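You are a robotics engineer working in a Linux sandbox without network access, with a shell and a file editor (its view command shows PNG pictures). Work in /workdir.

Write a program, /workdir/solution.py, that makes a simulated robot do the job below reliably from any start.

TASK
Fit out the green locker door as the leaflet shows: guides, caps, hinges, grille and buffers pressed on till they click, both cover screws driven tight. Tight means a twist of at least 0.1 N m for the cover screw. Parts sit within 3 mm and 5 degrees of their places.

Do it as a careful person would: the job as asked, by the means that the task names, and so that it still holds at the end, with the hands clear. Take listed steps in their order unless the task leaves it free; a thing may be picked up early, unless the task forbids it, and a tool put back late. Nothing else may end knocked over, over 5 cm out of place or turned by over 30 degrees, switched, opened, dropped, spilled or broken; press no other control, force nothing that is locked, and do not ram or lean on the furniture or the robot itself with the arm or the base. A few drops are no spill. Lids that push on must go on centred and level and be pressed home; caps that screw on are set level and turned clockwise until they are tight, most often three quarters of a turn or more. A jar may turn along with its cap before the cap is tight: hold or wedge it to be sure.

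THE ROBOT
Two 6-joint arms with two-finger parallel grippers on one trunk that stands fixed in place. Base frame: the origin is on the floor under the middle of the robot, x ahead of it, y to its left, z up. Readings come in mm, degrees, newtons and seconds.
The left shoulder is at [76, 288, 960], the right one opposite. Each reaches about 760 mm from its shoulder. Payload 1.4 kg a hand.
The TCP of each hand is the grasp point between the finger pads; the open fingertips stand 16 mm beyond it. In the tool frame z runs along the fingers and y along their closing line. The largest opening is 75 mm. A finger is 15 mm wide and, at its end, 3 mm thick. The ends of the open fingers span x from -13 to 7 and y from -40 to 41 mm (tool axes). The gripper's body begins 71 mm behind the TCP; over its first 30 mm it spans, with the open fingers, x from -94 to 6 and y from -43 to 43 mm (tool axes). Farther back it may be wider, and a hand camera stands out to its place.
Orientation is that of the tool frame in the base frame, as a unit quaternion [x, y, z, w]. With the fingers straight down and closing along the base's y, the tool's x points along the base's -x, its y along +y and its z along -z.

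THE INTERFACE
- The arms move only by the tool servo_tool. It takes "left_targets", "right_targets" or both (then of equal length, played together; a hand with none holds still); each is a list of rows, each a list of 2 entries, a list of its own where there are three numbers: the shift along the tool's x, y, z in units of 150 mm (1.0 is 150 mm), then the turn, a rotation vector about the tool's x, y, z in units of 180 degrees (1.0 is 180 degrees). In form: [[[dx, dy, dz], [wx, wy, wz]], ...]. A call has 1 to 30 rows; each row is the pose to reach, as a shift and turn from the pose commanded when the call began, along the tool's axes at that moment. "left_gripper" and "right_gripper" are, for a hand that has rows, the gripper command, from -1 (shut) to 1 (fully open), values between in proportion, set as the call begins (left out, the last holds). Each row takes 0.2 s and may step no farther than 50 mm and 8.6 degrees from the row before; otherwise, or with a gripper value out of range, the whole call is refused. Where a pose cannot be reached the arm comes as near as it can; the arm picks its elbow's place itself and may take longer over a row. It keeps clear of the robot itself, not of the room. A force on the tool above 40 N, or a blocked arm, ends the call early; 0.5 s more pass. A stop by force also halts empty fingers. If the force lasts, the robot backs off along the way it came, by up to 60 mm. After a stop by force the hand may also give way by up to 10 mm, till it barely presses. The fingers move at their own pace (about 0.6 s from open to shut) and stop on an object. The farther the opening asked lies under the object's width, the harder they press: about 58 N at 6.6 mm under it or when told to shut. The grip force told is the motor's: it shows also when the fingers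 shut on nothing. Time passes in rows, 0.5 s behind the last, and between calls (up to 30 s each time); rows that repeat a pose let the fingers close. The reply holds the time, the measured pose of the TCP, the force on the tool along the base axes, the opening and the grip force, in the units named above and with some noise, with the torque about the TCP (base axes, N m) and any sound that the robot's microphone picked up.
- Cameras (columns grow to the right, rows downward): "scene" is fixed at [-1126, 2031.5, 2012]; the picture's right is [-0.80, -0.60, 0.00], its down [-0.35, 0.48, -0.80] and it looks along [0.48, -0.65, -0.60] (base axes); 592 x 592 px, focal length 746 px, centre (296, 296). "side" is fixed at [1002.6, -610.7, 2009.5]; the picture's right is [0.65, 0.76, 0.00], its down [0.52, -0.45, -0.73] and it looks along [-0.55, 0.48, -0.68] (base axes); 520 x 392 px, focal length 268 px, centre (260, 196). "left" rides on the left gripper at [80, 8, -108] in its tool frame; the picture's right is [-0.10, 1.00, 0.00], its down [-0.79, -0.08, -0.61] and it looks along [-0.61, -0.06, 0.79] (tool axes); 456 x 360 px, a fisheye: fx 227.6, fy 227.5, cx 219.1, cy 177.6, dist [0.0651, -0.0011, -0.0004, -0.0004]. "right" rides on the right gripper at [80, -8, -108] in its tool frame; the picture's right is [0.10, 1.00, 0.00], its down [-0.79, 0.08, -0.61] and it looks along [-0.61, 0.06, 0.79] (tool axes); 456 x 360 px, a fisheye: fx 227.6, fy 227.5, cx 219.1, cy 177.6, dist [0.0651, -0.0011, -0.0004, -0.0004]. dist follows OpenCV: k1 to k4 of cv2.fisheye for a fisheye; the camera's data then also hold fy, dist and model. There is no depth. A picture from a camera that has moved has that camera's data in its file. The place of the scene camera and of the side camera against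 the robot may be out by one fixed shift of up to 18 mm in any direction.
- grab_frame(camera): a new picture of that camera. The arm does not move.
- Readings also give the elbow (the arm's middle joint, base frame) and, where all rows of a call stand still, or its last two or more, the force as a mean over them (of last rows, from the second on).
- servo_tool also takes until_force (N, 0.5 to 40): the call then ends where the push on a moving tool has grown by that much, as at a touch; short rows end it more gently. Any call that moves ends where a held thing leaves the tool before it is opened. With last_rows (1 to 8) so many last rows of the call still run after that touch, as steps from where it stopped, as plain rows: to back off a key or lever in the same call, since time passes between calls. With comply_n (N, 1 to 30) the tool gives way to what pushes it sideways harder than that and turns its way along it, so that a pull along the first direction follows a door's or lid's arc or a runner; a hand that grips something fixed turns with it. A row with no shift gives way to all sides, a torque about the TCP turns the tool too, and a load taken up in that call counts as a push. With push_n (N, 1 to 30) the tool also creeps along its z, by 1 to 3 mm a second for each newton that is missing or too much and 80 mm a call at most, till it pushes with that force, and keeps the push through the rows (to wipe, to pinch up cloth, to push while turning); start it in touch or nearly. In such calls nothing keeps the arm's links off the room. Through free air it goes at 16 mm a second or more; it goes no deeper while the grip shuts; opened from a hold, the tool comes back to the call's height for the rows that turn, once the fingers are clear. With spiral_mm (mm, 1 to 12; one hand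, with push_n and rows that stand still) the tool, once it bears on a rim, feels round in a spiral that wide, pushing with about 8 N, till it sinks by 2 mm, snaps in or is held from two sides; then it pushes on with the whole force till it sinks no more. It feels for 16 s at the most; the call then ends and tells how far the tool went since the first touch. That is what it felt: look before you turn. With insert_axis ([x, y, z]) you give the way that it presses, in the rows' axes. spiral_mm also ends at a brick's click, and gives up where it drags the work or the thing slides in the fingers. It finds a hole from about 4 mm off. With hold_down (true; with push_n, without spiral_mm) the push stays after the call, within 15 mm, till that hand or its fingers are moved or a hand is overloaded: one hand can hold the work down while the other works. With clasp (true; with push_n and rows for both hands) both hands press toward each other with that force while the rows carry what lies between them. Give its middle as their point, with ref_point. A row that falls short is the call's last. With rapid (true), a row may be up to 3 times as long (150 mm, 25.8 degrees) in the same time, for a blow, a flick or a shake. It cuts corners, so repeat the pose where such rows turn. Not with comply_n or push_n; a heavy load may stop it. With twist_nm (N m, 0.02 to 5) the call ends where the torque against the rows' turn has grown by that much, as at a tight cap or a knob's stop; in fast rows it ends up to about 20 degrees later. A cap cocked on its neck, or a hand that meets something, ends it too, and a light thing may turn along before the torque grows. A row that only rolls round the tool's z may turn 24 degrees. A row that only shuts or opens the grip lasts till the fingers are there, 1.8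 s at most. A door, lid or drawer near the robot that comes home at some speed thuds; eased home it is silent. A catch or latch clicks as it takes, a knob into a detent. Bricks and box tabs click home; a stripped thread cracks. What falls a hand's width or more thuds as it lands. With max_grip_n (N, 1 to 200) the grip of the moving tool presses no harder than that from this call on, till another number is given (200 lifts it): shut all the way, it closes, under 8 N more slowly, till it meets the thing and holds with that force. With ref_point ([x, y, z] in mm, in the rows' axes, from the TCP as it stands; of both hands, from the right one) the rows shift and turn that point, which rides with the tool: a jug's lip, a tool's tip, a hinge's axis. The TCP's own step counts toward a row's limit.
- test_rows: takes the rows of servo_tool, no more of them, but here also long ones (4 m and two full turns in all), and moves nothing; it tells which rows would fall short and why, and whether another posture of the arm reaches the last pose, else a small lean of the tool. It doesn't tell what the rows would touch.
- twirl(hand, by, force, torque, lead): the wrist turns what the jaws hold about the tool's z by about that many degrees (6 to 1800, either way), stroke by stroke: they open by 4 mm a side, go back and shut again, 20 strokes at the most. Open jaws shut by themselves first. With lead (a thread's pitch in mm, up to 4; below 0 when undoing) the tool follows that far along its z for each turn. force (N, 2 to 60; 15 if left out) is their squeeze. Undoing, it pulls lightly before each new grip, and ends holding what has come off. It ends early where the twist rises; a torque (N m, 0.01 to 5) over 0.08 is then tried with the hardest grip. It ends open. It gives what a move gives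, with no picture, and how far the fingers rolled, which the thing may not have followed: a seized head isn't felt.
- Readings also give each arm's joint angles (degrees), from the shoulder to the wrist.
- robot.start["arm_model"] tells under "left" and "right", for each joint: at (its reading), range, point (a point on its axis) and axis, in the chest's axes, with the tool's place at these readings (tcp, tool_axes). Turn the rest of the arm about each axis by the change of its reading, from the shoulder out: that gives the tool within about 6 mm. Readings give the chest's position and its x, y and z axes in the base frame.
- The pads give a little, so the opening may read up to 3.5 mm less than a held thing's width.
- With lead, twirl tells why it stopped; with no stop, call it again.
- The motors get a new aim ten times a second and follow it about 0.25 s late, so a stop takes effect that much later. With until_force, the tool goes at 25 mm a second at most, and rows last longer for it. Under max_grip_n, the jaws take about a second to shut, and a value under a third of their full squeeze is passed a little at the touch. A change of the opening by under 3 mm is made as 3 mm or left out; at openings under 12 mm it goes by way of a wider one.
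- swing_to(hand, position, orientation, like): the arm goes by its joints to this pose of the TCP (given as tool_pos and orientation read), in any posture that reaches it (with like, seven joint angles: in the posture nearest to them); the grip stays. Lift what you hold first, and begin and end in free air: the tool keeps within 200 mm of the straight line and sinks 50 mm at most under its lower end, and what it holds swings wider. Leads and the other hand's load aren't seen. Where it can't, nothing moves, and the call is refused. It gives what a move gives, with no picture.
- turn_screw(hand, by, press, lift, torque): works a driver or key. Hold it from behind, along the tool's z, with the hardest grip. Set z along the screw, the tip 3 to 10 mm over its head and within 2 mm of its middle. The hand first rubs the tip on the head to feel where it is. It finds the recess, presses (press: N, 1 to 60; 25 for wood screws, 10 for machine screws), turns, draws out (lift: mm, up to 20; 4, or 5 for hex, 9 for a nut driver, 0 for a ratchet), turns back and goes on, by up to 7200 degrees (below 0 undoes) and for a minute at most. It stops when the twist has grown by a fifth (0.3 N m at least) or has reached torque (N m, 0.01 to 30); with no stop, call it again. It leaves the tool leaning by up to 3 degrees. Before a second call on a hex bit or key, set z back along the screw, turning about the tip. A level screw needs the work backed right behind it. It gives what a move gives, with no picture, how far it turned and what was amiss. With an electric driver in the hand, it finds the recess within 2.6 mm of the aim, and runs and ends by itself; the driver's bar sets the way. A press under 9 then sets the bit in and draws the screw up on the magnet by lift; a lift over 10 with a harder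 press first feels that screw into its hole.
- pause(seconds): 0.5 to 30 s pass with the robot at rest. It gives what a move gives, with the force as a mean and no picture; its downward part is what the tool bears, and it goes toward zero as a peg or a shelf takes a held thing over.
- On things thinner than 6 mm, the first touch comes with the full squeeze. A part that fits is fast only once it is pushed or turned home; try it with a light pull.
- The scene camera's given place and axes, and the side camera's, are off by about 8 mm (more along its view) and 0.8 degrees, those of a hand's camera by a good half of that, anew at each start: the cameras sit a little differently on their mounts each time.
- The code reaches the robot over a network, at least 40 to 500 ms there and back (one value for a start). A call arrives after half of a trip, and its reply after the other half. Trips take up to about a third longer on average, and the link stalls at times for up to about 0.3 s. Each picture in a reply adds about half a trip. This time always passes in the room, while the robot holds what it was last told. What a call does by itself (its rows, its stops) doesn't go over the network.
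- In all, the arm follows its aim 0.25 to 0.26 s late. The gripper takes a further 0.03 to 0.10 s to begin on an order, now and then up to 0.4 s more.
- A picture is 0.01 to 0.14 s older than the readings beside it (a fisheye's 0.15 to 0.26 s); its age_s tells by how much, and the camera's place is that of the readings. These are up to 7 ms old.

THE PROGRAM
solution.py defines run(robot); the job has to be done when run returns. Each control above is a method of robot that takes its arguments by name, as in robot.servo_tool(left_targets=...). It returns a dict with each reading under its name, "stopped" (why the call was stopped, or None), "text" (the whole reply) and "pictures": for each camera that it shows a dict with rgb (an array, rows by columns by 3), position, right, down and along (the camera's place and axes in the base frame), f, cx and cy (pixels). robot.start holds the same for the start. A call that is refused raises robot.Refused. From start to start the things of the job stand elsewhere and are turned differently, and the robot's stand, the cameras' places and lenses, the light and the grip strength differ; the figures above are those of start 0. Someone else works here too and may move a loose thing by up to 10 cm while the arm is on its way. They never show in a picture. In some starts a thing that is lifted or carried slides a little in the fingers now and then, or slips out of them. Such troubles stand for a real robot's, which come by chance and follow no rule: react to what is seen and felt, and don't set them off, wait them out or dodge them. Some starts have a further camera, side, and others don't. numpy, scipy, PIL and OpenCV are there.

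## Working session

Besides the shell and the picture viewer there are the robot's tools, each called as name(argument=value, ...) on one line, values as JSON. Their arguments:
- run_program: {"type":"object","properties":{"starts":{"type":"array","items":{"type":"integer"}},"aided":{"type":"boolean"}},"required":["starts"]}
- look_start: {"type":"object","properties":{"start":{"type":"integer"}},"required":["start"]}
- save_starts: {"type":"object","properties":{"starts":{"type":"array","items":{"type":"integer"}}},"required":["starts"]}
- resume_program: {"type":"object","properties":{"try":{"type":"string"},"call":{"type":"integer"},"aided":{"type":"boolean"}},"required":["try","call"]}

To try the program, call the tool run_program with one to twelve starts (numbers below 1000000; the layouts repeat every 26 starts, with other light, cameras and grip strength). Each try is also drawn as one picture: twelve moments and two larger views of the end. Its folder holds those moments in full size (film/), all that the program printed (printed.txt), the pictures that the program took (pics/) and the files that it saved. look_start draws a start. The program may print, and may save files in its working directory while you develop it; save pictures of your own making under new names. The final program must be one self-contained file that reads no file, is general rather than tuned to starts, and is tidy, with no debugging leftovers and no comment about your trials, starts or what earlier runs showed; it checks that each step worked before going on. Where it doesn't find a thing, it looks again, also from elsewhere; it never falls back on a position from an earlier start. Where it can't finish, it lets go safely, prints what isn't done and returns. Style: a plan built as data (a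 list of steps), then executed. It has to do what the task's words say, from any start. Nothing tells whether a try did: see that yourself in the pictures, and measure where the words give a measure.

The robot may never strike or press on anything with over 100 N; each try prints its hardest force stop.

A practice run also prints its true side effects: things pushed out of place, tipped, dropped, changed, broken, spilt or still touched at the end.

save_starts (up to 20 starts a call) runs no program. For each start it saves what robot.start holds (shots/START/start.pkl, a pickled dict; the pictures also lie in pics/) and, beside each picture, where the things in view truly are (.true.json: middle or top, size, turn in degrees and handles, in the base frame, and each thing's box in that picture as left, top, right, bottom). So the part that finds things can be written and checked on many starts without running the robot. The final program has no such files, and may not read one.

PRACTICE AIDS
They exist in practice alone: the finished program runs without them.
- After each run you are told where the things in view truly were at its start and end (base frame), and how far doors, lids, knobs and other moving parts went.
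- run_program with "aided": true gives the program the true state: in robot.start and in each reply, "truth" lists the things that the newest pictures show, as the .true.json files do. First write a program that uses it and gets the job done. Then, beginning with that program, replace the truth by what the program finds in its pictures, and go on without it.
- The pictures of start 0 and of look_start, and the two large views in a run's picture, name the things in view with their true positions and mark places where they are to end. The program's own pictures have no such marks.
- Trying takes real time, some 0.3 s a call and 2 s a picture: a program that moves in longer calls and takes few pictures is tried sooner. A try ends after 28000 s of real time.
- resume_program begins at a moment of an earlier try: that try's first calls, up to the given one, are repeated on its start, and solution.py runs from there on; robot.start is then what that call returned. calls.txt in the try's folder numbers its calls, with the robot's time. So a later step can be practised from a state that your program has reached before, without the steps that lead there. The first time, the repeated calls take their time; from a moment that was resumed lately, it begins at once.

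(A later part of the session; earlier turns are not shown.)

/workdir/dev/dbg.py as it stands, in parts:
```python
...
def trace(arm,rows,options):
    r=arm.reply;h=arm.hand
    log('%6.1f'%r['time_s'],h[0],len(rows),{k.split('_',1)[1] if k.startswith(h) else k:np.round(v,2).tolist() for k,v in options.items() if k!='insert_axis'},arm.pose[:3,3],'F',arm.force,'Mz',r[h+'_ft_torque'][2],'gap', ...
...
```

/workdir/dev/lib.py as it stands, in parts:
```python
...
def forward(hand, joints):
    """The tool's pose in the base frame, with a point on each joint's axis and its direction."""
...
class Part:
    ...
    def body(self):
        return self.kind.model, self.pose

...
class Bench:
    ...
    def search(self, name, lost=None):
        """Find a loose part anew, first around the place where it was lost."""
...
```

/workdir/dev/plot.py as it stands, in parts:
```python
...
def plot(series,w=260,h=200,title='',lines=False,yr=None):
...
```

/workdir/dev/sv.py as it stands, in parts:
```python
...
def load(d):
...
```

```bash
cd /workdir; cat src/76_fitting.py src/80_plan.py src/99_debug.py
```

```text
# ---------------------------------------------------------------- fitting parts

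MOVES = 30
LEVEL = np.array([1, 1, 0, 0, 0, 1])
# Where fingertips may press on a part, and how far apart.
PRESS_POINTS = {"grille": ((0, 0, 16.2), 26), "hinge": ((-2, 0, 2.5), 0), "stiffener": ((0, 0, 15.7), 14)}
SQUARE, SCREW_HEAD, THREAD = 8, 10.5, 6
COVER_TOP = FLOOR + 33.6
TWIST = 0.17
# The tries at a seat: how the aim is shifted along the camera's line of sight, and whether the hand then feels around.
PECKS = [(0, False), (0, False), (1, True), (-1, False), (0, True)]


def height(arm, seat):
    """How far the load's centre is above where it would be in the seat."""
    log("  height", offset(arm.pose @ arm.load.pose, seat))  #DBG
    return carry(arm.pose @ arm.load.pose - seat, arm.load.part.kind.centre)[2]


def riding(seat, host):
    """A seat on a part that can turn in its own, moved along with that part."""
    return shifted(seat, (carry(host.pose @ inverse(host.seat), seat[:3, 3]) - seat[:3, 3]) * (1, 1, 0))


class Fitter(Handler):
    """Carries out the steps of the job."""

    def named(self, name):
        return next(part for part in self.parts if part.kind.name == name)

    def routes(self, step, part, shunned=(), highest=FLOOR):
        return Routes(part.kind, step.goals(), self.arms, Room(self.bodies(part), shunned), highest)

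    def gather(self, _):
        """Bring far parts nearer, while the empty door lets the hands reach out low over it."""
        for part in [part for part in self.parts if part.kind.pinches and remoteness(self.arms, part.centre) > 10]:
            step = next(step for step in PLAN if step.name == part.kind.name)
            with contextlib.suppress(Trouble):
                self.work(step, part, self.routes(step, part, highest=0), aside=True)

    def fit(self, step):
        """Bring the loose part for which that is easiest to the step's place, and see that it sits there."""
        loose = [part for part in self.parts if part.kind.name == step.name and not part.fitted] or [self.search(step.name)]
        offers = [(part, self.routes(step, part)) for part in loose]
        self.work(step, *min(offers, key=lambda offer: offer[1].best_pick(offer[0].pose)[0]))

    def work(self, step, part, routes=None, aside=False):
        """Take the next move that the part's state calls for, till it is fitted, or only set aside on the board."""
        routes, shunned, presses = routes or self.routes(step, part), [], 0
        for _ in range(MOVES):
            holder, self.attempt = next((arm for arm in self.arms if arm.load), None), None
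            try:
                if holder and aside:
                    return self.lay_down(holder, routes.room, routes.any_place(holder))
                if holder:
                    self.deliver(holder, step, routes)
                elif not part.sure:
                    part = self.search(step.name, part)
                elif step.name in PRESS_POINTS and within(part.kind.apart(part.pose, step.seat), 14, 20) and presses < 4:
                    presses += 1
                    self.press(part, step, presses > 2)
                else:
                    presses = 0
                    self.fetch(part, routes)
            except Mishap as mishap:
                log("  MISHAP", mishap)  #DBG
                self.back_off()
                if self.attempt is not None:
                    shunned.append(self.attempt)
                    routes = self.routes(step, part, shunned, routes.highest)
            if part.fitted:
                return None
        raise Trouble(f"the {step.name} does not go home")

    def fetch(self, part, routes):
        """Take a part in the hold that its best route starts with, or else in any way that gets it out, or else shove it."""
        cost, hold, tool = routes.best_pick(part.pose)
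        log(" fetch %.1f" % cost, part.centre, describe(routes, hold, tool))  #DBG
        if np.isfinite(cost) and routes.room.wariness(tool) < 1.5:
            arm, grip = divmod(hold, len(routes.grips.poses))
            part.pose = tool @ inverse(routes.grips.poses[grip])
            return self.take(self.arms[arm], part, tool, routes.grips.widths[grip], hold)
        grips = rough_grips(part, self.arms, routes.room)
        log(" rough", [round(each[0], 1) for each in grips[:3]])  #DBG
        pushes = [] if grips and grips[0][0] < 2.2 else shoves(part, self.arms, routes.room)
        if pushes:
            log(" shove %.1f" % pushes[0][0], pushes[0][1].hand, pushes[0][2][:3, 2], *pushes[0][3:])  #DBG
            return self.shove(pushes[0][1], part, *pushes[0][2:])
        if not grips:
            raise Trouble(f"no hand can take the {part.kind.name}")
        _, arm, tool, gap = grips[0]
        return self.take(arm, part, tool, gap - 6)

    def deliver(self, arm, step, routes):
        """Bring the load to its place, or lay it down where it can be taken in a better way."""
        pose, goal = (None, None) if arm.load.hold is None else routes.best_place(arm.load.hold)
        log(" deliver", goal, None if pose is None else pose[:3, 3])  #DBG
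        if goal is None:
            self.lay_down(arm, routes.room, routes.any_place(arm) if pose is None else pose)
        else:
            self.insert(arm, step, routes.room, pose, goal > 0)

    def insert(self, arm, step, room, seat, leans):
        """Lower the load into its seat, aiming anew while it stands on the rim, and let go. A leaning one is not pressed."""
        part, load, aim = arm.load.part, arm.load, seat
        rim = part.kind.filling[:, 2].min() - room.tight.clearance(carry(seat, part.kind.filling))
        arm.clicked = False
        for tries, (peck, feeling) in enumerate(PECKS):
            view = self.hover(arm, room, aim, rim + (7 if tries else 10))
            if step.on:
                aim = riding(seat, self.track(self.named(step.on), [view]))
            ray, self.attempt = unit(view.camera[:3, 3] - aim[:3, 3]), aim @ inverse(load.pose)
            shift = (rim - 0.7) * Z + peck * unit(ray * (1, 1, 0)) * 0.6 / max(ray[2], 0.35)
            arm.ease_to(shifted(self.attempt, shift), np.clip(part.kind.model.radius, 25, 120))
            arm.push(min(step.push, 5), 10)
            self.press_home(arm, step, aim, rim, feeling, leans)
            arm.push(1, 4)
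            if arm.clicked or height(arm, aim) < (3 if step.clicks and step.name not in PRESS_POINTS else max(3, rim - 4)):
                self.release(arm)
                return self.inspect(arm, part, step)
            self.feel_rim(arm, aim, rim)
        load.hold, part.seen_close = None, False
        raise Mishap(f"the {step.name} did not find its seat")

    def press_home(self, arm, step, seat, rim, feeling, leans):
        """Push on a load that is not yet home, and feel around for the seat if that is wanted."""
        def short():
            return not arm.clicked and (step.clicks or height(arm, seat) > 1.5)

        def entered():
            return height(arm, seat) < rim - 3 or (step.clicks and rim < 6)

        if short() and feeling and not entered():
            arm.push(8, 10, spiral_mm=8)
        if short() and entered() and not leans:
            arm.push(max(step.push, 9))
            if short() and feeling:
                arm.push(max(step.push, 8), 10, spiral_mm=4)
            if short() and step.clicks and step.name not in PRESS_POINTS and height(arm, seat) < 2:
                arm.push(30)

    def feel_rim(self, arm, seat, rim):
        """A load that stands on the rim tells how low it hangs, which a picture along the camera's ray does not."""
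        view = self.look(arm)
        pose, rise = arm.pose @ arm.load.pose, rim - height(arm, seat)
        if abs(rise) < 2.5:
            ray = unit(view.camera[:3, 3] - carry(pose, arm.load.part.kind.centre))
            arm.load.pose = inverse(arm.pose) @ shifted(pose, 0.8 * rise * ray)

    def track(self, host, views):
        """Find how far a part has turned in its seat, and take along those that are hooked on it."""
        loads = [(arm.load.part.kind.model, arm.pose @ arm.load.pose) for arm in self.arms if arm.load]
        for scales in ((), (4, 2), (2, 1), (1, 1)):
            others = FURNITURE + self.bodies(host) + loads
            host.pose = fit_body(host.kind.model, host.pose, views, lambda _: others, np.array([0.2, 0.2, 0.02, 0.02, 0.02, 5]), scales)
            for part in self.parts:
                if part.host is host:
                    part.pose = riding(part.seat, host)
        log("  host", offset(host.pose, host.seat))  #DBG
        [show(self, view, host, "host") for view in views]  #DBG
        return host

    def inspect(self, arm, part, step):
        """Look at a part that has been let go at its place, and note whether it sits there."""
        kind, views = part.kind, [self.look(arm)]
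        seat = min((step.seat @ turn for turn in kind.symmetry), key=lambda pose: np.linalg.norm(offset(pose, part.pose)[3:]))
        part.seat, part.host, released = seat, step.on and self.named(step.on), part.pose
        if part.host:
            seat = riding(seat, self.track(part.host, views))
        for _ in range(3):
            evidence = [self.evidence(view, part) for view in views]
            home = refined(kind, seat, evidence, (2, 1, 1), False, 0.12)
            free = ranked(refined(kind, pose, evidence, (4, 2, 2, 1, 1), False, 0.6) for pose in (shifted(seat, 4 * Z), released))[0]
            miss = kind.apart(home.pose, seat)
            sits = home.sharpness > 0.3 and within(miss, 2, 3.5) and (free.score < 1.15 * home.score + 3 or within(kind.apart(free.pose, seat), 2, 3.5))
            sits = sits or (arm.clicked and home.sharpness > 0.5)
            log("  inspect", sits, arm.clicked, home.info, miss, free.info, kind.apart(free.pose, seat))  #DBG
            show(self, views[-1], home if sits else free, "ok" if sits else "bad")  #DBG
            if sits or len(views) > 2:
                break
            views += self.look_at(carry(seat, kind.centre), views)
        part.pose, part.host = (nudged(seat, miss * LEVEL), part.host) if sits else (free.pose, None)
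        part.sure, part.fitted, part.level = sits or free.sharpness > 0.5, sits and (arm.clicked or not step.clicks), False

    def square(self, step):
        """Take the follower by its square and turn it back, if hooking the rods on has turned it."""
        part = self.named(step.name)
        for _ in range(5):
            views = self.look_at(part.centre, [])
            views += self.look_at(part.centre, views)
            turn = offset(part.seat, self.track(part, views).pose) * (0, 0, 0, 0, 0, 1)
            if abs(turn[5]) < 2:
                return
            room = Room(self.bodies(part))
            holds, widths = holds_at(part.kind, [part.pose], self.arms, room, 10), grips_of(part.kind).widths
            holds = holds.only(widths[holds.holds % len(widths)] == SQUARE)
            if not len(holds.costs):
                break
            arm, tool = self.arms[holds.holds[holds.costs.argmin()] // len(widths)], squared(holds.tools[holds.costs.argmin()])
            self.travel(arm, shifted(tool, HOVER * Z), SQUARE + 8)
            self.look(arm)
            arm.glide(shifted(tool, 7 * Z), 40)
            arm.ease_to(tool)
            with self.pinching(arm, SQUARE, SQUARE + 8):
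                arm.glide(nudged(arm.pose, turn, part.centre), 20, still=2)
            part.pose = nudged(part.pose, turn)
            arm.glide(shifted(arm.pose, HOVER * Z), 40)
        raise Trouble("the follower stays turned")

    def fingertips_on(self, part):
        """The arm and the pose in which its fingertips best press on a part."""
        point, opening = PRESS_POINTS[part.kind.name]
        room, spot = Room(self.bodies()), carry(part.pose, point)
        leans = np.array(list(itertools.product(range(-90, 91, 10), range(0, 54, 4), (0, -12, 12, -24, 24) if opening == 0 else (0,))))
        turns = [rot(heading * Z) @ rot(roll * X) @ leaning(0, pitch) for heading, pitch, roll in leans]
        tools = np.array([frame(spot - turn @ (6.3 * (turn[2, 0] < -0.01), 0, 16.7), turn) for turn in turns])
        clear = (room.for_tips(tools, opening, reliefs=[room.close])[0] > -3) & (room.for_rest(tools, opening) > 5)
        costs = np.array([reach_cost(arm, tools) for arm in self.arms]) + np.abs(leans) @ (1 / 300, 1 / 100, 1 / 80)
        costs += 0.4 * sum(tips < -3 for tips in room.for_tips(tools, opening, reliefs=[room.tight, room.exact.grown(3), room.loose]))
        hand, best = np.unravel_index(np.where(clear, costs, np.inf).argmin(), costs.shape)
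        if not clear[best] or np.isinf(costs[hand, best]):
            raise Mishap(f"no fingertip reaches the {part.kind.name}")
        return self.arms[hand], tools[best]

    def press(self, part, step, feeling):
        """Slide a part that lies on its seat into line with the fingertips, and press it home if it was nearly in line."""
        arm, tool = self.fingertips_on(part)
        grip = inverse(part.pose) @ tool
        self.travel(arm, shifted(tool, HOVER * Z), PRESS_POINTS[step.name][1])
        part.pose = refined(part.kind, part.pose, [self.evidence(self.look(arm), part)], (2, 1, 1), False, 0.15).pose
        arm.glide(shifted(part.pose @ grip, 9 * Z), 40)
        arm.ease_to(shifted(part.pose @ grip, 3 * Z))
        arm.clicked, miss = False, part.kind.apart(step.seat, part.pose) * LEVEL
        log("  press", part.kind.apart(step.seat, part.pose))  #DBG
        arm.push(4)
        aim = nudged(arm.pose, 1.1 * miss, part.centre)
        for _ in range(3):
            if not within(offset(aim, arm.pose) * LEVEL, 0.9, 1.5):
                arm.glide(nudged(arm.pose, offset(aim, arm.pose) * LEVEL), 5, **arm.downward(5))
        part.pose = nudged(part.pose, miss / 2, part.centre)
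        if feeling and not arm.clicked:
            arm.push(8, 10, spiral_mm=3)
        for force in (step.push, 30) if step.clicks else (step.push,):
            if within(miss, 2.5, 4) and not arm.clicked:
                arm.push(force)
        arm.push(1, 5)
        arm.glide(shifted(arm.pose, HOVER * Z), 40, still=3)
        self.inspect(arm, part, step)

    def stroke(self, place):
        """The arm and its poses for the longest clockwise stroke with the fingertips on a screw's head."""
        headings, offers = np.arange(150, -151, -7.5), []
        for arm, lean in itertools.product(self.arms, range(0, 36, 5)):
            pad = leaning(0, lean) @ np.array([(0.4 + min(lean, 15) / 5, 0, 15), (6.3, 0, 16.7)]).T
            tool = frame((-pad[0, 0], 0, COVER_TOP + 1.4 - pad[2, 1]), leaning(0, lean))
            tools = np.array([frame(np.multiply(place, (1, 1, 0)), heading * Z) @ tool for heading in headings])
            runs = [list(run) for fine, run in itertools.groupby(range(len(tools)), (arm.reach(tools)[1] > 4).__getitem__) if fine]
            for run in runs:
                spare = max(0, len(run) - 25) // 2
                offers.append((min(len(run), 25) - lean * 0.4, arm, tools[run[spare:len(run) - spare]]))
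        if not offers:
            raise Trouble("no hand reaches a cover screw")
        return max(offers, key=first)[1:]

    def drive(self, step):
        """Turn a screw in between the fingertips, stroke by stroke, till two strokes in a row meet the twist."""
        screw = min((part for part in self.parts if part.seat is not None), key=lambda part: np.linalg.norm(part.seat[:3, 3] - step.seat[:3, 3]))
        arm, tools = self.stroke(step.place)
        self.travel(arm, shifted(tools[0], 16 * Z), 22)
        if self.head_height(arm, screw) is None and not screw.sure:
            self.work(step, self.search(step.name, screw))
            raise Mishap("a cover screw was out of its hole")
        turned, stops = 0, 0
        while stops < 2:
            if turned > 400 * THREAD + 1000:
                raise Mishap("a cover screw does not get tight")
            arm.ease_to(tools[0])
            screw.sure = False
            with self.pinching(arm, SCREW_HEAD, 22):
                screw.sure = True
                free = arm.follow([arm.joints_for(tool) for tool in tools[1:]], twist_nm=TWIST)
                done = int(np.argmin([np.linalg.norm(offset(tool, arm.pose)[3:]) for tool in tools]))
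            turned, stops = turned + max(7.5 * done, 30), 0 if free else 1 + stops * (done < 5)
            log("  stroke", turned, stops, offset(arm.pose, tools[done]))  #DBG
            if stops < 2:
                arm.follow([arm.joints_for(shifted(tool, 2.5 * Z)) for tool in tools[done::-1]], still=3)
                if turned % 900 < 7.5 * len(tools):
                    self.look(arm)
        self.withdraw(arm, 22)
        if self.head_height(arm, screw) != 0 and turned < 330 * THREAD:
            raise Mishap("a cover screw is stuck before it is home")

    def head_height(self, arm, screw):
        """Look how much of a screw's thread is still out. None if the screw is not seen in its hole."""
        evidence = [self.evidence(self.look(arm), screw)]
        heads = {height: judged(screw.kind, shifted(screw.seat, (height - THREAD) * Z), evidence) for height in range(0, THREAD + 1, 2)}
        height = max(heads, key=lambda height: heads[height].score)
        log("  heads", *[head.info for head in heads.values()])  #DBG
        show(self, evidence[0].view, heads[height], "screw")  #DBG
        screw.pose = heads[height].pose
        return height if heads[height].score > 2 else None

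    def finish(self):
        """Lay down what is still held, and take the hands away."""
        for arm in self.arms:
            with contextlib.suppress(Trouble):
                if arm.load:
                    part, arm.load.hold = arm.load.part, None
                    routes = Routes(part.kind, [(part.pose, 0)], self.arms, Room(self.bodies()))
                    self.lay_down(arm, routes.room, routes.any_place(arm))
        for arm in self.arms:
            with contextlib.suppress(Trouble):
                self.park(arm)


# ---------------------------------------------------------------- the job

@dataclass(frozen=True)
class Step:
    """A part goes to a place on the door. It is pushed with some force, and may be set down with a lean where the arms are short."""
    name: str
    place: tuple = ()
    heading: float = 0
    push: float = 6
    clicks: bool = False
    lean: float = 0
    on: str | None = None
    action: str = "fit"

    @property
    def seat(self):
        return frame(np.add(self.place, FLOOR * Z), self.heading * Z)

    def goals(self):
        """The poses in which the part may be let go, each with a cost."""
        corners, goals = KINDS[self.name].model.corners, [(self.seat, 0)]
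        for lean, axis in itertools.product(np.arange(4, self.lean + 1, 4), (X, -X, Y, -Y) if self.name == "hinge" else (-Y,)):
            pose = self.seat @ frame(turn=lean * axis)
            goals.append((shifted(pose, (FLOOR - carry(pose, corners)[:, 2].min()) * Z), 0.2 + lean * 0.04))
        return goals


PLAN = [
    Step("far parts", action="gather"),
    Step("lock case", (LOCK, 0, 0)),
    Step("follower", (LOCK, 0, 0)),
    Step("barrel", (LOCK, 22, 0)),
    Step("dead bolt", (LOCK, -26, 1.3)),
    Step("rod guide", (LOCK - 15, 135, 0), push=22, clicks=True),
    Step("rod guide", (LOCK + 15, -135, 0), push=22, clicks=True),
    Step("latch rod", (LOCK - 15, 0, 14), on="follower"),
    Step("latch rod", (LOCK + 15, 0, 14), heading=180, on="follower"),
    Step("follower", action="square"),
    Step("lock cover", (LOCK, 0, 0.6)),
    Step("cover screw", (LOCK, 68, 25.6), push=3),
    Step("cover screw", (LOCK, -68, 25.6), push=3),
    Step("cover screw", (LOCK, 68, 25.6), action="drive"),
    Step("cover screw", (LOCK, -68, 25.6), action="drive"),
    Step("grille", (76, 0, 0), push=25, clicks=True, lean=40),
    Step("hinge", (75.7, 108, 0), push=22, clicks=True, lean=8),
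    Step("hinge", (75.7, -108, 0), push=22, clicks=True, lean=8),
    Step("stiffener", (22, 0, 0), lean=16),
    Step("push cap", (22, 141.8, 2), push=20, clicks=True),
    Step("push cap", (22, -141.8, 2), push=20, clicks=True),
    Step("buffer", (-92, 103, 0), push=20, clicks=True),
    Step("buffer", (-92, -103, 0), push=20, clicks=True),
]


def run(robot):
    fitter, left = Fitter(robot), list(PLAN)
    try:
        fitter.persist(fitter.survey)
        while left:
            fitter.persist(getattr(fitter, left[0].action), left[0])
            left.pop(0)
    except Trouble as trouble:
        print(f"Stopped: {trouble}. Not done:", ", ".join(f"{step.action} {step.name}" for step in left))
    fitter.finish()
import sys; sys.path.insert(0, '/workdir/dev')  #DBG
from dbg import trace, log, show, describe  #DBG
```

```bash
cd /workdir; cat dev/dbg.py dev/wrap.py dev/build.py dev/ed.py dev/t.sh dev/h.py
```

```text
import numpy as np,time
np.set_printoptions(precision=1,suppress=True,linewidth=200)
LOG=None;T0=time.time()
SKIP=('left_','right_','chest','head','time_s','left joints','right joints')
def log(*a,**k):
    global LOG
    if LOG is None: LOG=open('trace.txt','w')
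    print(*a,file=LOG,flush=True,**k)
def extra(r): return ' | '.join(l for l in r['text'].split('\n') if l and not l.startswith(SKIP+('stop',)))
def trace(arm,rows,options):
    r=arm.reply;h=arm.hand
    log('%6.1f'%r['time_s'],h[0],len(rows),{k.split('_',1)[1] if k.startswith(h) else k:np.round(v,2).tolist() for k,v in options.items() if k!='insert_axis'},arm.pose[:3,3],'F',arm.force,'Mz',r[h+'_ft_torque'][2],'gap',arm.gap,r[h+'_grip_force'],(r['stopped'] or '')[:110],extra(r))
N=[0]
def show(bench,view,part,tag):
    import cv2,lib,os
    from shape import overlay
    os.makedirs('o',exist_ok=True);N[0]+=1
    eye=lib.inverse(view.camera);c=view.project(part.centre);h=max(28,min(150,part.kind.model.radius*1.3*228/np.linalg.norm(view.camera[:3,3]-part.centre)))
    B=[part.body]+lib.FURNITURE+lib.gripper_bodies(view.arm.hand,view.pose,view.gap)+[p.body for p in bench.parts if p.fitted and p.kind is not part.kind]
    im=overlay(view.lens,view.image(1),[(m,eye@T) for m,T in B],(c-h,c+h),max(1,int(round(130/h))),[0,1],gamma=.9)
    cv2.putText(im,'%d %s'%(N[0],tag),(2,12),0,.45,(0,255,255),1)
    cv2.imwrite('o/%03d%s.png'%(N[0],tag),im);log('   pic',N[0],'call',getattr(bench.robot,'n',0))
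def describe(R,hold,tool):
    if hold is None: return ''
    G=len(R.grips.poses);g=hold%G;W=R.grips.ways[g//72]
    return '%s p%d pad%d pitch%d sl%d'%('lr'[hold//G],[p is W[0] for p in R.kind.pinches].index(True),list(W[0].pads).index(W[2]),np.degrees(np.arctan2(-tool[2,0],-tool[2,2])),np.degrees(np.arcsin(tool[2,1])))
class Counted:
    def __init__(s,robot,n=0): s.r=robot;s.n=n;s.start=robot.start;s.Refused=robot.Refused;s.truth={}
    def __getattr__(s,k):
        f=getattr(s.r,k)
        def g(**kw):
            r=f(**kw);s.n+=1;return r
        return g
def kind_named(n):
    import lib;return lib.KINDS[n]
def save(f,name,k):
    import pickle,copyreg,lib
    copyreg.pickle(lib.Kind,lambda k:(kind_named,(k.name,)))
    R=f.robot;T=[a.lens.tables for a in f.arms];f.robot=None
    for a in f.arms: a.robot=None;a.lens.tables={}
    pickle.dump((f,k,R.n),open(name,'wb'));f.robot=R
    for a,t in zip(f.arms,T): a.robot=R;a.lens.tables=t
def dev_run(robot,steps=None,resume=None,goon=True,patch=None):
    import lib,pickle,traceback
    if resume:
        f,k0,n=pickle.load(open(resume,'rb'));f.robot=R=Counted(robot,n)
        for a in f.arms: a.robot=R;a.read(robot.start)
        if patch: k0=patch(f) or k0
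    else:
        R=Counted(robot);f=lib.Fitter(R);k0=0;f.survey()
        log('# surveyed',len(f.parts),'real %.0f cpu %.0f'%(time.time()-T0,time.process_time()))
    bad=[]
    for k,st in enumerate(lib.PLAN):
        if k<k0 or (steps is not None and k not in steps): continue
        save(f,'state%02d.pkl'%k,k);log('# %d %s %s call %d real %.0f cpu %.0f'%(k,st.action,st.name,R.n,time.time()-T0,time.process_time()))
        try: f.persist(getattr(f,st.action),st)
        except Exception as e:
            log('# FAILED',traceback.format_exc() if not isinstance(e,lib.Trouble) else e);bad.append('%d %s'%(k,e))
            try: f.finish()
            except Exception: log(traceback.format_exc())
            if not goon or len(bad)>3: break
    f.finish();save(f,'state99.pkl',99);log('# end real %.0f cpu %.0f'%(time.time()-T0,time.process_time()));print('failed:',bad)
import sys; sys.path.insert(0,'/workdir/dev')
import lib,dbg
def run(robot):
    dbg.dev_run(robot)
import glob,sys,re
def build(final=False):
    text=''.join(open(f).read() for f in sorted(glob.glob('/workdir/src/[0-9]*.py')))
    if final: text=''.join(l for l in text.splitlines(True) if '#DBG' not in l)
    return text
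if __name__=='__main__':
    open('/workdir/dev/lib.py','w').write(build())
    if 'dbg' in sys.argv: open('/workdir/solution.py','w').write(build())
    if 'final' in sys.argv: open('/workdir/solution.py','w').write(build(True))
def sub(p,*pairs):
    p='/workdir/src/'+p if not p.startswith('/') else p
    s=open(p).read()
    for a,b in zip(pairs[::2],pairs[1::2]):
        assert s.count(a)==1,(p,s.count(a),a)
        s=s.replace(a,b)
    open(p,'w').write(s)
def between(p,a,b,new):
    p='/workdir/src/'+p
    s=open(p).read();i=s.index(a);j=s.index(b,i) if b else len(s)
    open(p,'w').write(s[:i]+new+s[j:])
# t.sh RUNDIR FROM TO : the steps' log without the routine lines
sed -n "/^# ${2:-0} /,/^# ${3:-end} /p" /workdir/runs/$1*/trace.txt | grep -v -E -e "^ *[0-9.]+ [lr] [0-9]+ \{(.gripper.: -?[0-9.]+)?\} .*[0-9] +$" -e '   way [0-9]+ 0$' -e '      rough' ${X:+-e "$X"} | sed -e 's/  */ /g' -e 's/\[ /[/g' -e "s/'//g" -e 's/stopped in row [0-9]* ([a-z]* hand): //' -e 's/; the commanded pose is now.* the [a-z]* tool went/ went/' -e 's/ Mz [-0-9.]* gap \([0-9.]*\) [0-9.]*/ g\1/' -e 's/np.float64//g' -e 's/push_n: //' -e 's/ call [0-9]*$//' | uniq | awk '/^ pic/{printf " p%s",$2;next}{printf "\n%s",substr($0,1,'${W:-150}')}'
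import sys,re,glob
# per step: list of heights after each push(1) and inspect results
for run in sys.argv[1:]:
  for d in sorted(glob.glob('/workdir/runs/%s*'%run)):
    print('==',d[-12:])
    L=open(d+'/trace.txt').read().split('\n');out='';prev=''
    for l in L:
        if l.startswith('# '): out+='\n'+' '.join(l.split()[1:5]).replace(' fit','').replace(' call','')+':'
        elif l.startswith('  height') and "'push_n': 1.0" in prev:
            v=[float(x) for x in re.findall(r'-?[\d.]+',l)];out+=' (%.0f,%.0f|%.1f)'%tuple(v[:3])
        elif l.startswith('  inspect'):
            v=[float(x) for x in re.findall(r'-?[\d.]+',l.split('[')[1].split(']')[0])];out+=' %s z%.1f'%(l.split()[1][0],v[2])
        elif 'snap' in l: out+=' snap'
        elif 'spiral' in l: out+=' S'
        elif 'MISHAP' in l: out+=' M'
        elif l.startswith('  press'): out+=' P'
        prev=l
    print('\n'.join(x[:150] for x in out.split('\n') if not x.endswith(':') and x))
```

```bash
cd /workdir; cat solution.py; python -c "
import pickle,numpy as np,collections,re
D=pickle.load(open('runs/035_start9/body.pkl','rb'))
print(len(D))
c=collections.Counter(re.sub(r'[-\d.]+','#',d[2])[:230] for d in D)
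for k,v in c.most_common(12): print(v,k)
"
```

```text
import sys; sys.path.insert(0,'/workdir/dev')
import lib,dbg,pickle,numpy as np
from lib import *
def run(robot):
    a=Arm(robot,'right');rng=np.random.default_rng(0);out=[]
    a.swing(solve('right',frame((380,-300,900),leaning(0,10)))[0],still=3)
    P0=a.read_pose
    while len(out)<900:
        T=frame((rng.uniform(250,360),rng.uniform(-520,0),rng.uniform(748,830)),rot(rng.uniform(-70,70)*Z)@rot(-rng.uniform(0,55)*Y)@rot(rng.uniform(-180,180)*Z)@DOWN)
        j,m=solve('right',T)
        w=carry(T,(-44,0,-166))
        if m<3 or not 130<w[0]<250: continue
        row=inverse(P0)@T
        try: r=robot.test_rows(right_targets=[[(row[:3,3]/150).tolist(),(rotvec(row)/180).tolist()]])
        except robot.Refused as e: r={'text':'REF '+str(e)}
        out.append((T,j,r['text']))
    pickle.dump(out,open('body.pkl','wb'))
900
618 every row is in reach
244 right hand would fall short: row # (row #: the arm would meet the robot's body; short by # mm and # degrees; no clear posture reaches the last pose from here; it does with the tool turned by [#, #, #] degrees about the base axes)
22 right hand would fall short: row # (row #: the arm would meet the robot's body; short by # mm and # degrees; no clear posture reaches the last pose from here)
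10 right hand would fall short: row # (row #: the arm would meet the robot's body; short by # mm and # degrees; another posture of the arm reaches the last pose)
4 right hand would fall short: row # (row #: joint # at its end (# is at the shoulder); short by # mm and # degrees; no clear posture reaches the last pose from here; it does with the tool turned by [#, #, #] degrees about the base 
2 right hand would fall short: row # (row #: joint # at its end (# is at the shoulder); short by # mm and # degrees; another posture of the arm reaches the last pose)
```

```bash
cd /workdir/dev; cat > b1.py <<'E'
import pickle,numpy as np,re,lib
from lib import *
import matplotlib; matplotlib.use('Agg'); import matplotlib.pyplot as plt
E
python b1.py 2>&1 | tail -1; cat plot.py | head -30
```

```text
ModuleNotFoundError: No module named 'matplotlib'
import cv2,numpy as np
COL=[(200,60,0),(0,0,220),(0,150,0),(160,0,160),(0,160,200),(90,90,90)]
def plot(series,w=260,h=200,title='',lines=False,yr=None):
    im=np.full((h,w,3),255,np.uint8)
    x=np.concatenate([s[0] for s in series]);y=np.concatenate([s[1] for s in series])
    x0,x1=x.min(),x.max();y0,y1=yr or (y.min(),y.max())
    f=lambda a,b:(int(5+(w-10)*(a-x0)/(x1-x0+1e-9)),int(h-5-(h-10)*(b-y0)/(y1-y0+1e-9)))
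    cv2.line(im,f(x0,0),f(x1,0),(200,200,200));cv2.line(im,f(0,y0),f(0,y1),(200,200,200));cv2.rectangle(im,(0,0),(w-1,h-1),(0,0,0))
    for k,s in enumerate(series):
        P=[f(a,b) for a,b in zip(*s)]
        for p in P: cv2.circle(im,p,1,COL[k%6],-1)
        if lines: cv2.polylines(im,[np.array(P)],False,COL[k%6])
    cv2.putText(im,'%s y %.2f..%.2f x %.1f..%.1f'%(title,y0,y1,x0,x1),(4,12),0,.36,(0,0,0))
    return im
```

```bash
cd /workdir/dev; cat > b1.py <<'E'
import pickle,numpy as np,re,lib,cv2
from lib import *
from plot import plot
D=pickle.load(open('../runs/035_start9/body.pkl','rb'))
T=np.array([d[0] for d in D]);J=np.array([d[1] for d in D]);bad=np.array(['body' in d[2] for d in D])
short=np.array([float((re.findall(r'short by ([\d.]+) mm',d[2]) or [0])[0]) for d in D])
ims=[]
def P(x,y,t): ims.append(plot([(x[~bad],y[~bad]),(x[bad],y[bad])],330,260,t))
for pt in ((-44,0,-166),(-94,0,-70),(85,0,-115)):
    w=T[:,:3]@np.r_[pt,1]
    P(w[:,1],w[:,0],'y,x %s'%(pt,));P(w[:,2],w[:,0],'z,x')
    P(np.hypot(w[:,0]-60,w[:,1]+300),w[:,2],'r,z')
P(J[:,1],J[:,2],'j2 j3');P(J[:,3],J[:,2],'j4 j3');P(J[:,4],J[:,3],'j5 j4')
cv2.imwrite('../v/a.png',np.vstack([np.hstack(ims[i:i+3]) for i in range(0,12,3)]))
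E
python b1.py
```

```text
(no output)
```

View /workdir/v/a.png

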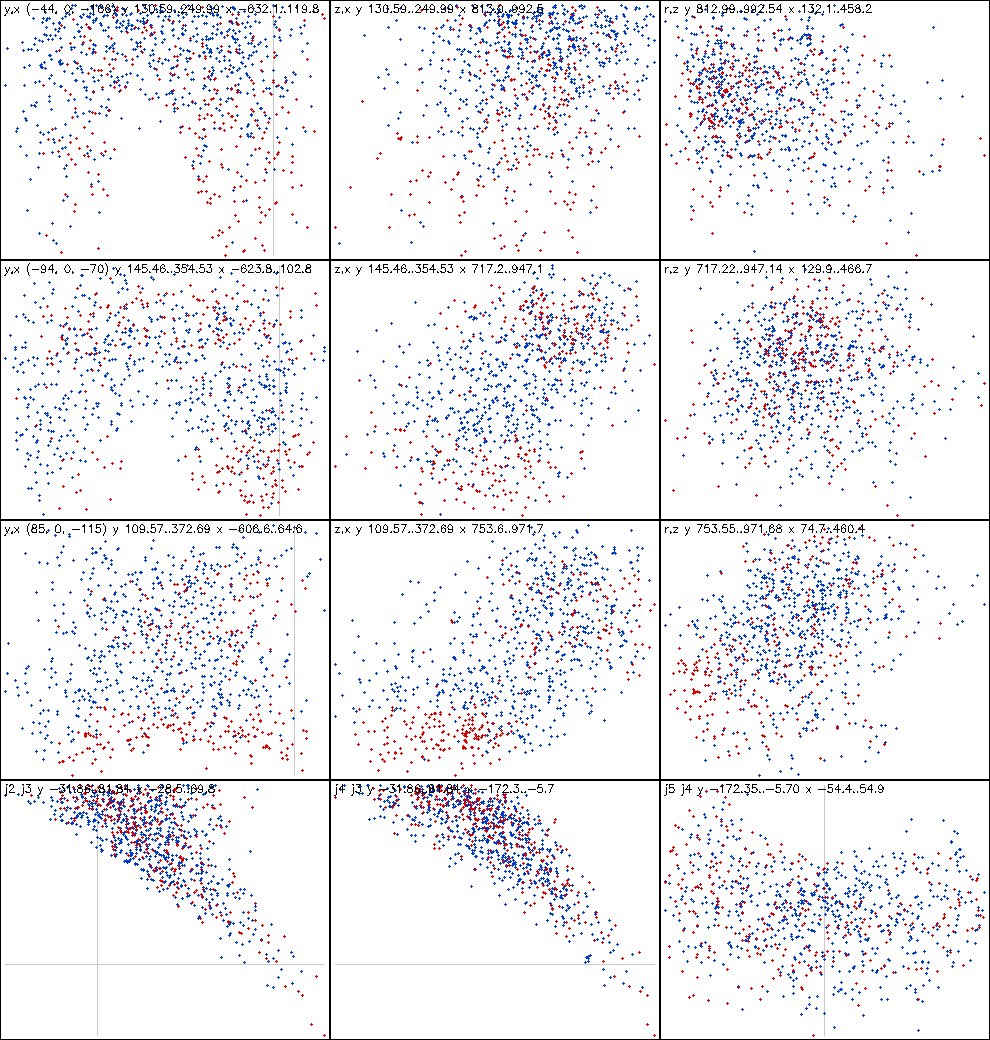

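```bash
cd /workdir/dev; cat >> b1.py <<'E'
from scipy.optimize import differential_evolution
# elbow-side link points
L=np.array([forward('right',j)[1] for j in J])
def xs(pts): return (T[:,0]@np.c_[pts,np.ones(len(pts))].T)
def rep(m,name):
    o=np.sort(m[bad])[::-1]
    print(name,'top bad',o[:12].round(),'good under 3rd',(m[~bad]<o[2]).sum(),'of',(~bad).sum())
rep(xs([(-44,0,-166)]).min(1),'wrist')
rep(np.minimum(xs([(-44,0,-166)]).min(1)-30,xs([(85,0,-115)]).min(1)),'w+cam')
rep(np.minimum(xs([(-44,0,-166)]).min(1)-30,xs(BODY_POINTS).min(1)),'w+body')
m=np.minimum(xs([(-44,0,-166)]).min(1)-30,xs(BODY_POINTS).min(1))
for k in np.argsort(-m*bad)[:25]: print(round(m[k]),short[k],T[k,:3,3].round(),J[k].round(),(T[k,:3]@[-44,0,-166,1]).round(),L[k,3].round(),D[k][2][-60:])
E
python b1.py
```

```text
wrist top bad [250. 249. 249. 249. 247. 247. 245. 245. 245. 244. 244. 244.] good under 3rd 611 of 624
w+cam top bad [200. 199. 194. 186. 185. 185. 184. 184. 184. 184. 183. 183.] good under 3rd 353 of 624
w+body top bad [174. 165. 164. 162. 162. 162. 161. 161. 161. 161. 160. 160.] good under 3rd 167 of 624
174 4.0 [ 327. -283.  752.] [  37.   48.   72. -146.  -45.   94.] [ 204. -191.  829.] [ 177. -211.  895.] l turned by [-10.0, 1.0, -11.0] degrees about the base axes)
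165 7.0 [254. -66. 805.] [ 64.  32.  21. -45. -15.  45.] [211.  10. 953.] [ 215.   19. 1026.] ol turned by [-13.0, 6.0, -4.0] degrees about the base axes)
164 10.0 [ 266. -148.  794.] [ 46.  12.  49. -61.   0.  98.] [ 230. -123.  960.] [ 230. -124. 1034.] ool turned by [-12.0, 9.0, 0.0] degrees about the base axes)
162 13.0 [ 260. -119.  784.] [ 51.  18.  44. -62.  -0.  81.] [229. -88. 950.] [ 228.  -89. 1025.] ol turned by [-10.0, 11.0, 0.0] degrees about the base axes)
162 8.0 [268. -95. 779.] [ 63.  38.  23. -46. -19.  60.] [214.  -1. 912.] [223.  16. 984.] ol turned by [-12.0, -8.0, 1.0] degrees about the base axes)
162 8.0 [ 294. -368.  799.] [ -30.   -4.   75. -105.   14.  -27.] [ 217. -391.  950.] [ 181. -370. 1012.] ol turned by [-7.0, 12.0, -6.0] degrees about the base axes)
161 5.0 [ 271. -191.  761.] [  28.    7.   81. -118.   14.   80.] [ 200. -226.  914.] [ 168. -243.  979.] ol turned by [-13.0, 6.0, -2.0] degrees about the base axes)
161 5.0 [280. -87. 803.] [ 58.  20.  38. -58. -11.  98.] [214. -53. 958.] [ 214.  -53. 1032.] ol turned by [-13.0, 6.0, -3.0] degrees about the base axes)
161 8.0 [ 252. -379.  775.] [-35.   2.  68. -81.   0. -77.] [ 211. -404.  940.] [ 200. -396. 1013.] tool turned by [6.0, 14.0, 0.0] degrees about the base axes)
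161 8.0 [ 317. -422.  818.] [-40.   1.  63. -99.  28.  11.] [ 235. -445.  967.] [ 203. -419. 1029.] ol turned by [-10.0, 5.0, -9.0] degrees about the base axes)
160 10.0 [ 254. -149.  783.] [ 54.  15.  51. -71. -12.  57.] [205. -98. 940.] [ 202. -103. 1014.] ol turned by [-5.0, 14.0, -2.0] degrees about the base axes)
160 14.0 [ 292. -135.  812.] [ 49.  16.  40. -57. -39. -86.] [241. -88. 969.] [ 241.  -88. 1043.] ool turned by [-9.0, 7.0, -9.0] degrees about the base axes)
159 19.0 [ 307. -457.  758.] [ -51.   24.   54. -101.   34.    4.] [ 228. -505.  903.] [ 210. -483.  972.] ol turned by [-9.0, 10.0, -6.0] degrees about the base axes)
158 18.0 [ 262. -184.  753.] [ 40.  16.  59. -75.   0. 109.] [ 224. -162.  919.] [ 224. -162.  993.] ool turned by [-4.0, 15.0, 0.0] degrees about the base axes)
158 18.0 [ 308. -140.  773.] [  47.   16.   67. -113.  -39.  -72.] [ 210. -139.  914.] [ 184. -166.  978.] ol turned by [-8.0, 8.0, -10.0] degrees about the base axes)
158 14.0 [ 298. -247.  757.] [  -8.   18.   76. -126.   21.  -42.] [ 239. -325.  898.] [ 201. -320.  962.] l turned by [-10.0, 11.0, -3.0] degrees about the base axes)
157 14.0 [ 310. -288.  751.] [  -0.   15.   78. -131.   -1.  -21.] [ 241. -300.  908.] [ 196. -300.  967.] ol turned by [-11.0, 5.0, -9.0] degrees about the base axes)
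157 15.0 [317. -99. 765.] [  47.   45.   76. -172.   -4.  105.] [ 187. -161.  859.] [ 148. -204.  906.] ol turned by [-12.0, 9.0, -4.0] degrees about the base axes)
157 6.0 [ 288. -290.  774.] [  45.   36.   71. -121.  -53.   52.] [ 187. -175.  850.] [ 174. -187.  922.]  turned by [-11.0, -3.0, -10.0] degrees about the base axes)
157 19.0 [262. -16. 797.] [ 65.  32.  19. -52.  -8.  63.] [213.  27. 956.] [ 213.   26. 1030.] ol turned by [-9.0, 12.0, -2.0] degrees about the base axes)
156 8.0 [ 271. -207.  811.] [ 53.  23.  44. -49. -27.  78.] [210. -99. 930.] [ 224.  -80. 1000.] ol turned by [-10.0, 9.0, -7.0] degrees about the base axes)
156 18.0 [331. -70. 766.] [ 65.  42.  40. -90. -46. 105.] [186. -28. 848.] [182. -37. 922.] l turned by [-10.0, 2.0, -11.0] degrees about the base axes)
156 26.0 [311. -55. 791.] [ 61.  33.  25. -59. -50. -75.] [227.   1. 930.] [ 227.    0. 1004.] l turned by [-10.0, 1.0, -11.0] degrees about the base axes)
156 28.0 [ 304. -461.  751.] [ -41.   24.   73. -142.   14.    3.] [ 217. -436.  897.] [ 178. -402.  950.] 0 degrees; another posture of the arm reaches the last pose)
155 7.0 [284. -94. 830.] [ 67.  50.   6. -14. -34.  74.] [199.  33. 907.] [217.  79. 963.] ool turned by [8.0, 10.0, -8.0] degrees about the base axes)
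```

```bash
cd /workdir/runs; ls | tr '\n' ' '; echo; python - <<'E'
import glob,re,numpy as np
for d in sorted(glob.glob('0[23][0-9]_*/trace.txt')):
    st=''
    for l in open(d):
        if l.startswith('# '): st=' '.join(l.split()[3:5])
        m=re.search(r"'push_n': ([\d.]+).*F \[(.*?)\]",l)
        if m and (float(m[1])>=20 or 'snap' in l) and d>'027':
            F=np.array(m[2].split(),float)
            print(d[:11],st[:12],m[1],F,'%.0f'%np.linalg.norm(F),'SNAP'*('snap' in l),'STOP'*('stopped' in l))
E
```

```text
002_start1 004_start0 005_start0 006_start9 007_start0 007_start1 007_start2 007_start3 007_start4 007_start5 008_start3 009_start1 009_start19 009_start3 009_start9 010_start9 011_start9 012_start3 013_start3 014_start3 015_start9 016_start9 017_start9 018_start9 019_start9 020_start26 020_start37 020_start47 020_start49 021_start26 021_start27 021_start29 021_start47 022_start33 022_start36 022_start38 022_start41 022_start45 022_start46 022_start48 022_start63 023_start12 023_start9 024_start12 024_start15 024_start4 024_start8 025_start12 025_start15 025_start4 025_start9 026_start12 027_start4 027_start7 027_start8 027_start9 028_start4 029_start9 030_start9 031_start9 032_start78 032_start79 032_start97 032_start99 033_start97 034_start97 035_start9 
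027_start4/ rod guide 22.0 [ 0.3 -1.1 23.8] 24 SNAP 
027_start4/ rod guide 22.0 [ 0.5 -0.6 23.6] 24  
027_start4/ rod guide 30.0 [-3.5 -0.9 28.7] 29  
027_start4/ grille call 25.0 [-8.5 -1.9 27.8] 29 SNAP 
027_start4/ hinge call 22.0 [-13.9  -4.1  23.3] 27  
027_start4/ hinge call 22.0 [-15.9  -1.7  23.9] 29  
027_start4/ hinge call 22.0 [-9.4 -7.4 10.3] 16  
027_start4/ hinge call 22.0 [-12.5  -5.3  23.7] 27  
027_start4/ hinge call 30.0 [-9.  -1.9 30.1] 31  
027_start4/ hinge call 22.0 [-5.7  2.  26.1] 27 SNAP 
027_start4/ hinge call 22.0 [-10.8  -2.1  22.7] 25  
027_start4/ hinge call 22.0 [-13.5  -1.5  21.8] 26  
027_start4/ hinge call 30.0 [-17.8  -1.8  32.9] 37  
027_start4/ hinge call 22.0 [-2.5 -1.2 23.8] 24 SNAP 
027_start4/ push cap 20.0 [-0.9  4.6 21.8] 22 SNAP 
027_start4/ push cap 20.0 [-3.9 -4.8 22.3] 23 SNAP 
027_start7/ rod guide 22.0 [ 0.2 -2.7 23.8] 24 SNAP 
027_start7/ rod guide 22.0 [-18.    9.5  24. ] 31 SNAP 
027_start7/ grille call 25.0 [-12.3   2.   25.8] 29 SNAP 
027_start7/ hinge call 22.0 [-7.5  1.  23.5] 25  
027_start7/ hinge call 22.0 [-9.7  2.2 23.2] 25  
027_start7/ hinge call 30.0 [-12.1   3.2  32.1] 34  
027_start7/ hinge call 22.0 [-7.   2.3 21.1] 22  
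027_start7/ hinge call 22.0 [-9.1  0.  10.3] 14  
027_start7/ hinge call 22.0 [-3.8  3.6 23.5] 24 SNAP 
027_start7/ hinge call 22.0 [-8.  -2.8 23.1] 25  
027_start7/ hinge call 22.0 [-15.5  -2.4  23. ] 28 SNAP 
027_start7/ push cap 20.0 [-8.5  5.2 19.9] 22 SNAP 
027_start7/ push cap 20.0 [-1.3 -5.8 21.2] 22 SNAP 
027_start7/ buffer call 20.0 [-0.8 -0.7 21.6] 22 SNAP 
027_start8/ rod guide 22.0 [-6.6  1.9 21.6] 23  
027_start8/ rod guide 22.0 [-5.5  0.7 22.4] 23  
027_start8/ rod guide 30.0 [-8.6  3.9 29.9] 31  
027_start8/ rod guide 22.0 [-1.1  2.2 23. ] 23 SNAP 
027_start8/ grille call 25.0 [-14.   -2.4  26.2] 30  
027_start8/ grille call 30.0 [-13.4  -1.   30.2] 33  
027_start8/ grille call 25.0 [-8.5 -1.8 25.6] 27 SNAP 
027_start8/ hinge call 22.0 [-7.4  2.9 23.6] 25 SNAP 
027_start8/ hinge call 22.0 [-1.9 -0.4 22.1] 22  
027_start8/ hinge call 22.0 [-10.6  -0.7  21.3] 24  
027_start8/ hinge call 30.0 [-21.3  -2.6  30.9] 38  
027_start8/ hinge call 22.0 [-9.8 -3.6 24.7] 27 SNAP 
027_start8/ push cap 20.0 [ 2.6  4.5 22.5] 23 SNAP 
027_start8/ push cap 20.0 [-9.3 -4.7 21.4] 24 SNAP 
027_start9/ rod guide 22.0 [-5.5 13.5 20.5] 25 SNAP 
027_start9/ rod guide 22.0 [-0.9 -4.  22.4] 23 SNAP 
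027_start9/ grille call 25.0 [-2.7 -7.2 25.3] 26 SNAP 
027_start9/ hinge call 22.0 [-1.3  4.3 23. ] 23 SNAP 
027_start9/ hinge call 22.0 [-2.7 -1.4 22.8] 23  
027_start9/ hinge call 22.0 [ 1.7 -2.9 22.8] 23 SNAP 
027_start9/ push cap 5.0 [3.4 0.  8. ] 9 SNAP 
027_start9/ push cap 20.0 [-5.9 -4.6 22.1] 23 SNAP 
027_start9/ buffer call 20.0 [ 0.6  0.  21.6] 22 SNAP 
032_start78 rod guide 22.0 [ 0.3 -0.4 23.2] 23 SNAP 
032_start78 rod guide 22.0 [ -4.2 -11.6  22.9] 26  
032_start78 rod guide 30.0 [ -3.3 -17.2  29.3] 34  
032_start78 rod guide 22.0 [-2.8 -2.5 23.2] 24 SNAP 
032_start78 grille call 25.0 [-7.6  0.  25.7] 27 SNAP 
032_start78 hinge call 22.0 [-8.7  1.2 23.7] 25  
032_start78 hinge call 22.0 [-11.   -6.6  23.6] 27 SNAP 
032_start78 hinge call 22.0 [-4.6 -3.7 24.2] 25 SNAP 
032_start78 push cap 20.0 [-9.1  7.4 20.4] 24 SNAP 
032_start78 push cap 20.0 [ 0.2 -3.1 21.3] 22 SNAP 
032_start78 buffer call 20.0 [-10.3  -2.9  17.6] 21 SNAP 
032_start78 buffer call 20.0 [ 3.6  0.2 20.4] 21 SNAP 
032_start79 rod guide 22.0 [-4.7  9.7 22.6] 25  
032_start79 rod guide 30.0 [-6.2 14.  29.7] 33  
032_start79 rod guide 22.0 [-6.7 11.7 23.9] 27 SNAP 
032_start79 rod guide 22.0 [-8.8 13.  23.3] 28  
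032_start79 rod guide 30.0 [-4.  11.6 29.8] 32  
032_start79 rod guide 1.0 [-6.3  7.1  1.7] 10 SNAP 
032_start79 grille call 25.0 [-5.   2.7 26.9] 27  
032_start79 grille call 30.0 [-3.7  3.  32.6] 33  
032_start79 grille call 25.0 [-5.4  1.5 27.3] 28  
032_start79 grille call 30.0 [-3.9  2.4 32.3] 33  
032_start79 grille call 25.0 [-15.4   5.2  25.3] 30 SNAP 
032_start79 hinge call 22.0 [-3.5 -0.1 22.6] 23  
032_start79 hinge call 22.0 [-11.4   5.6  23.7] 27 SNAP 
032_start79 hinge call 22.0 [-16.9  -7.   23.5] 30  
032_start79 hinge call 22.0 [-7.7 -6.1 23.3] 25 SNAP 
032_start79 push cap 20.0 [ 1.4  4.8 22.3] 23 SNAP 
032_start79 push cap 20.0 [-6.2 -5.5 21.2] 23 SNAP 
032_start79 buffer call 20.0 [ 1.  0. 21.] 21  
032_start79 buffer call 20.0 [-5.9  2.2 21.2] 22  
032_start79 buffer call 20.0 [ 0.1 -0.3 21.7] 22  
032_start79 buffer call 20.0 [-4.7  3.1 10.7] 12  
032_start79 buffer call 20.0 [ 1.  -0.4 20.9] 21 SNAP 
032_start79 buffer call 20.0 [ 4.5  1.3 21.2] 22 SNAP 
032_start97 rod guide 22.0 [-5.6 12.1 23.2] 27  
032_start97 rod guide 30.0 [-8.3 17.3 29.8] 35  
032_start97 rod guide 22.0 [-7.1  5.4 22.9] 25 SNAP 
032_start97 rod guide 22.0 [-6.  -7.1 22.3] 24 SNAP 
032_start97 grille call 25.0 [-4.3 -2.2 12.5] 13  
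032_start97 grille call 30.0 [-4.4 -2.5 30.1] 31  
032_start97 grille call 25.0 [-1.2  0.  26.2] 26  
032_start97 grille call 30.0 [-5.6 -1.4 30.5] 31  
032_start97 hinge call 22.0 [-10.3   7.4  23.1] 26  
032_start97 hinge call 30.0 [-7.7  5.4 10.6] 14  STOP
032_start97 hinge call 22.0 [-13.6   7.9  24.6] 29 SNAP 
032_start97 hinge call 22.0 [-6.4 -0.9 22.2] 23  
032_start97 hinge call 22.0 [-5.7 -2.3 23.9] 25 SNAP 
032_start97 push cap 5.0 [ 7.  -1.9  8.6] 11 SNAP 
032_start97 push cap 20.0 [-10.6  -4.6  21.8] 25 SNAP 
032_start97 buffer call 20.0 [-16.1   1.3  20.4] 26  
032_start97 buffer call 30.0 [-7.4 -0.3  5.9] 9  STOP
032_start97 buffer call 20.0 [-17.5   2.1  21.5] 28  
032_start97 buffer call 30.0 [-5.9 -0.6  6.1] 9  STOP
032_start97 buffer call 20.0 [-14.3   0.2  19.7] 24  
032_start97 buffer call 30.0 [-7.8  0.5  6.9] 10  STOP
032_start97 buffer call 20.0 [ 0.2  0.1 22.6] 23 SNAP 
032_start97 buffer call 20.0 [-12.   -1.3  11.5] 17 SNAP STOP
032_start97 buffer call 20.0 [-3.7 -1.7 21.6] 22  
032_start97 buffer call 20.0 [-5.5 -0.3 10.3] 12  
032_start97 buffer call 20.0 [-2.1  0.3 21.9] 22  
032_start97 buffer call 20.0 [-6.7  0.9  9.3] 11  
032_start97 buffer call 20.0 [-4.4 -2.1 19.4] 20  
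032_start97 buffer call 20.0 [-0.6 -1.3 21. ] 21  
032_start97 buffer call 20.0 [-5.4 -0.5 20.3] 21  
032_start97 buffer call 20.0 [-4.8 -1.7 20.9] 22  
032_start97 buffer call 20.0 [-1.8 -0.4  8.6] 9  
032_start97 buffer call 20.0 [-3.5 -3.3 20.4] 21  
032_start97 buffer call 20.0 [-5.6 -0.9  9.2] 11  
032_start97 buffer call 20.0 [ 1.1  0.5 22.4] 22  
032_start97 buffer call 20.0 [-6.5  0.1  9.7] 12  
032_start97 buffer call 20.0 [-11.5   0.1  19.1] 22 SNAP 
032_start99 rod guide 22.0 [ 0.  13.4 21.5] 25  
032_start99 rod guide 30.0 [-3.7 21.  30.7] 37  
032_start99 rod guide 22.0 [-1.8 14.7 20.6] 25 SNAP 
032_start99 rod guide 22.0 [-4.5 -7.8 23.1] 25  
032_start99 rod guide 30.0 [ -5.8 -11.   29.8] 32  
032_start99 rod guide 22.0 [-2.6 -7.9 23.4] 25 SNAP 
032_start99 grille call 25.0 [-3.2 -0.5 25.7] 26 SNAP 
032_start99 hinge call 22.0 [-4.4 -0.8 21.6] 22 SNAP 
032_start99 hinge call 22.0 [-2.9 -4.5 23.2] 24 SNAP 
032_start99 push cap 20.0 [-2.3 -4.6 22. ] 23 SNAP 
032_start99 push cap 20.0 [-1.3 -1.6 22.3] 22 SNAP 
032_start99 buffer call 20.0 [-1.7 -1.3 21.1] 21 SNAP 
032_start99 buffer call 20.0 [-2.   0.4 21.4] 21 SNAP 
```

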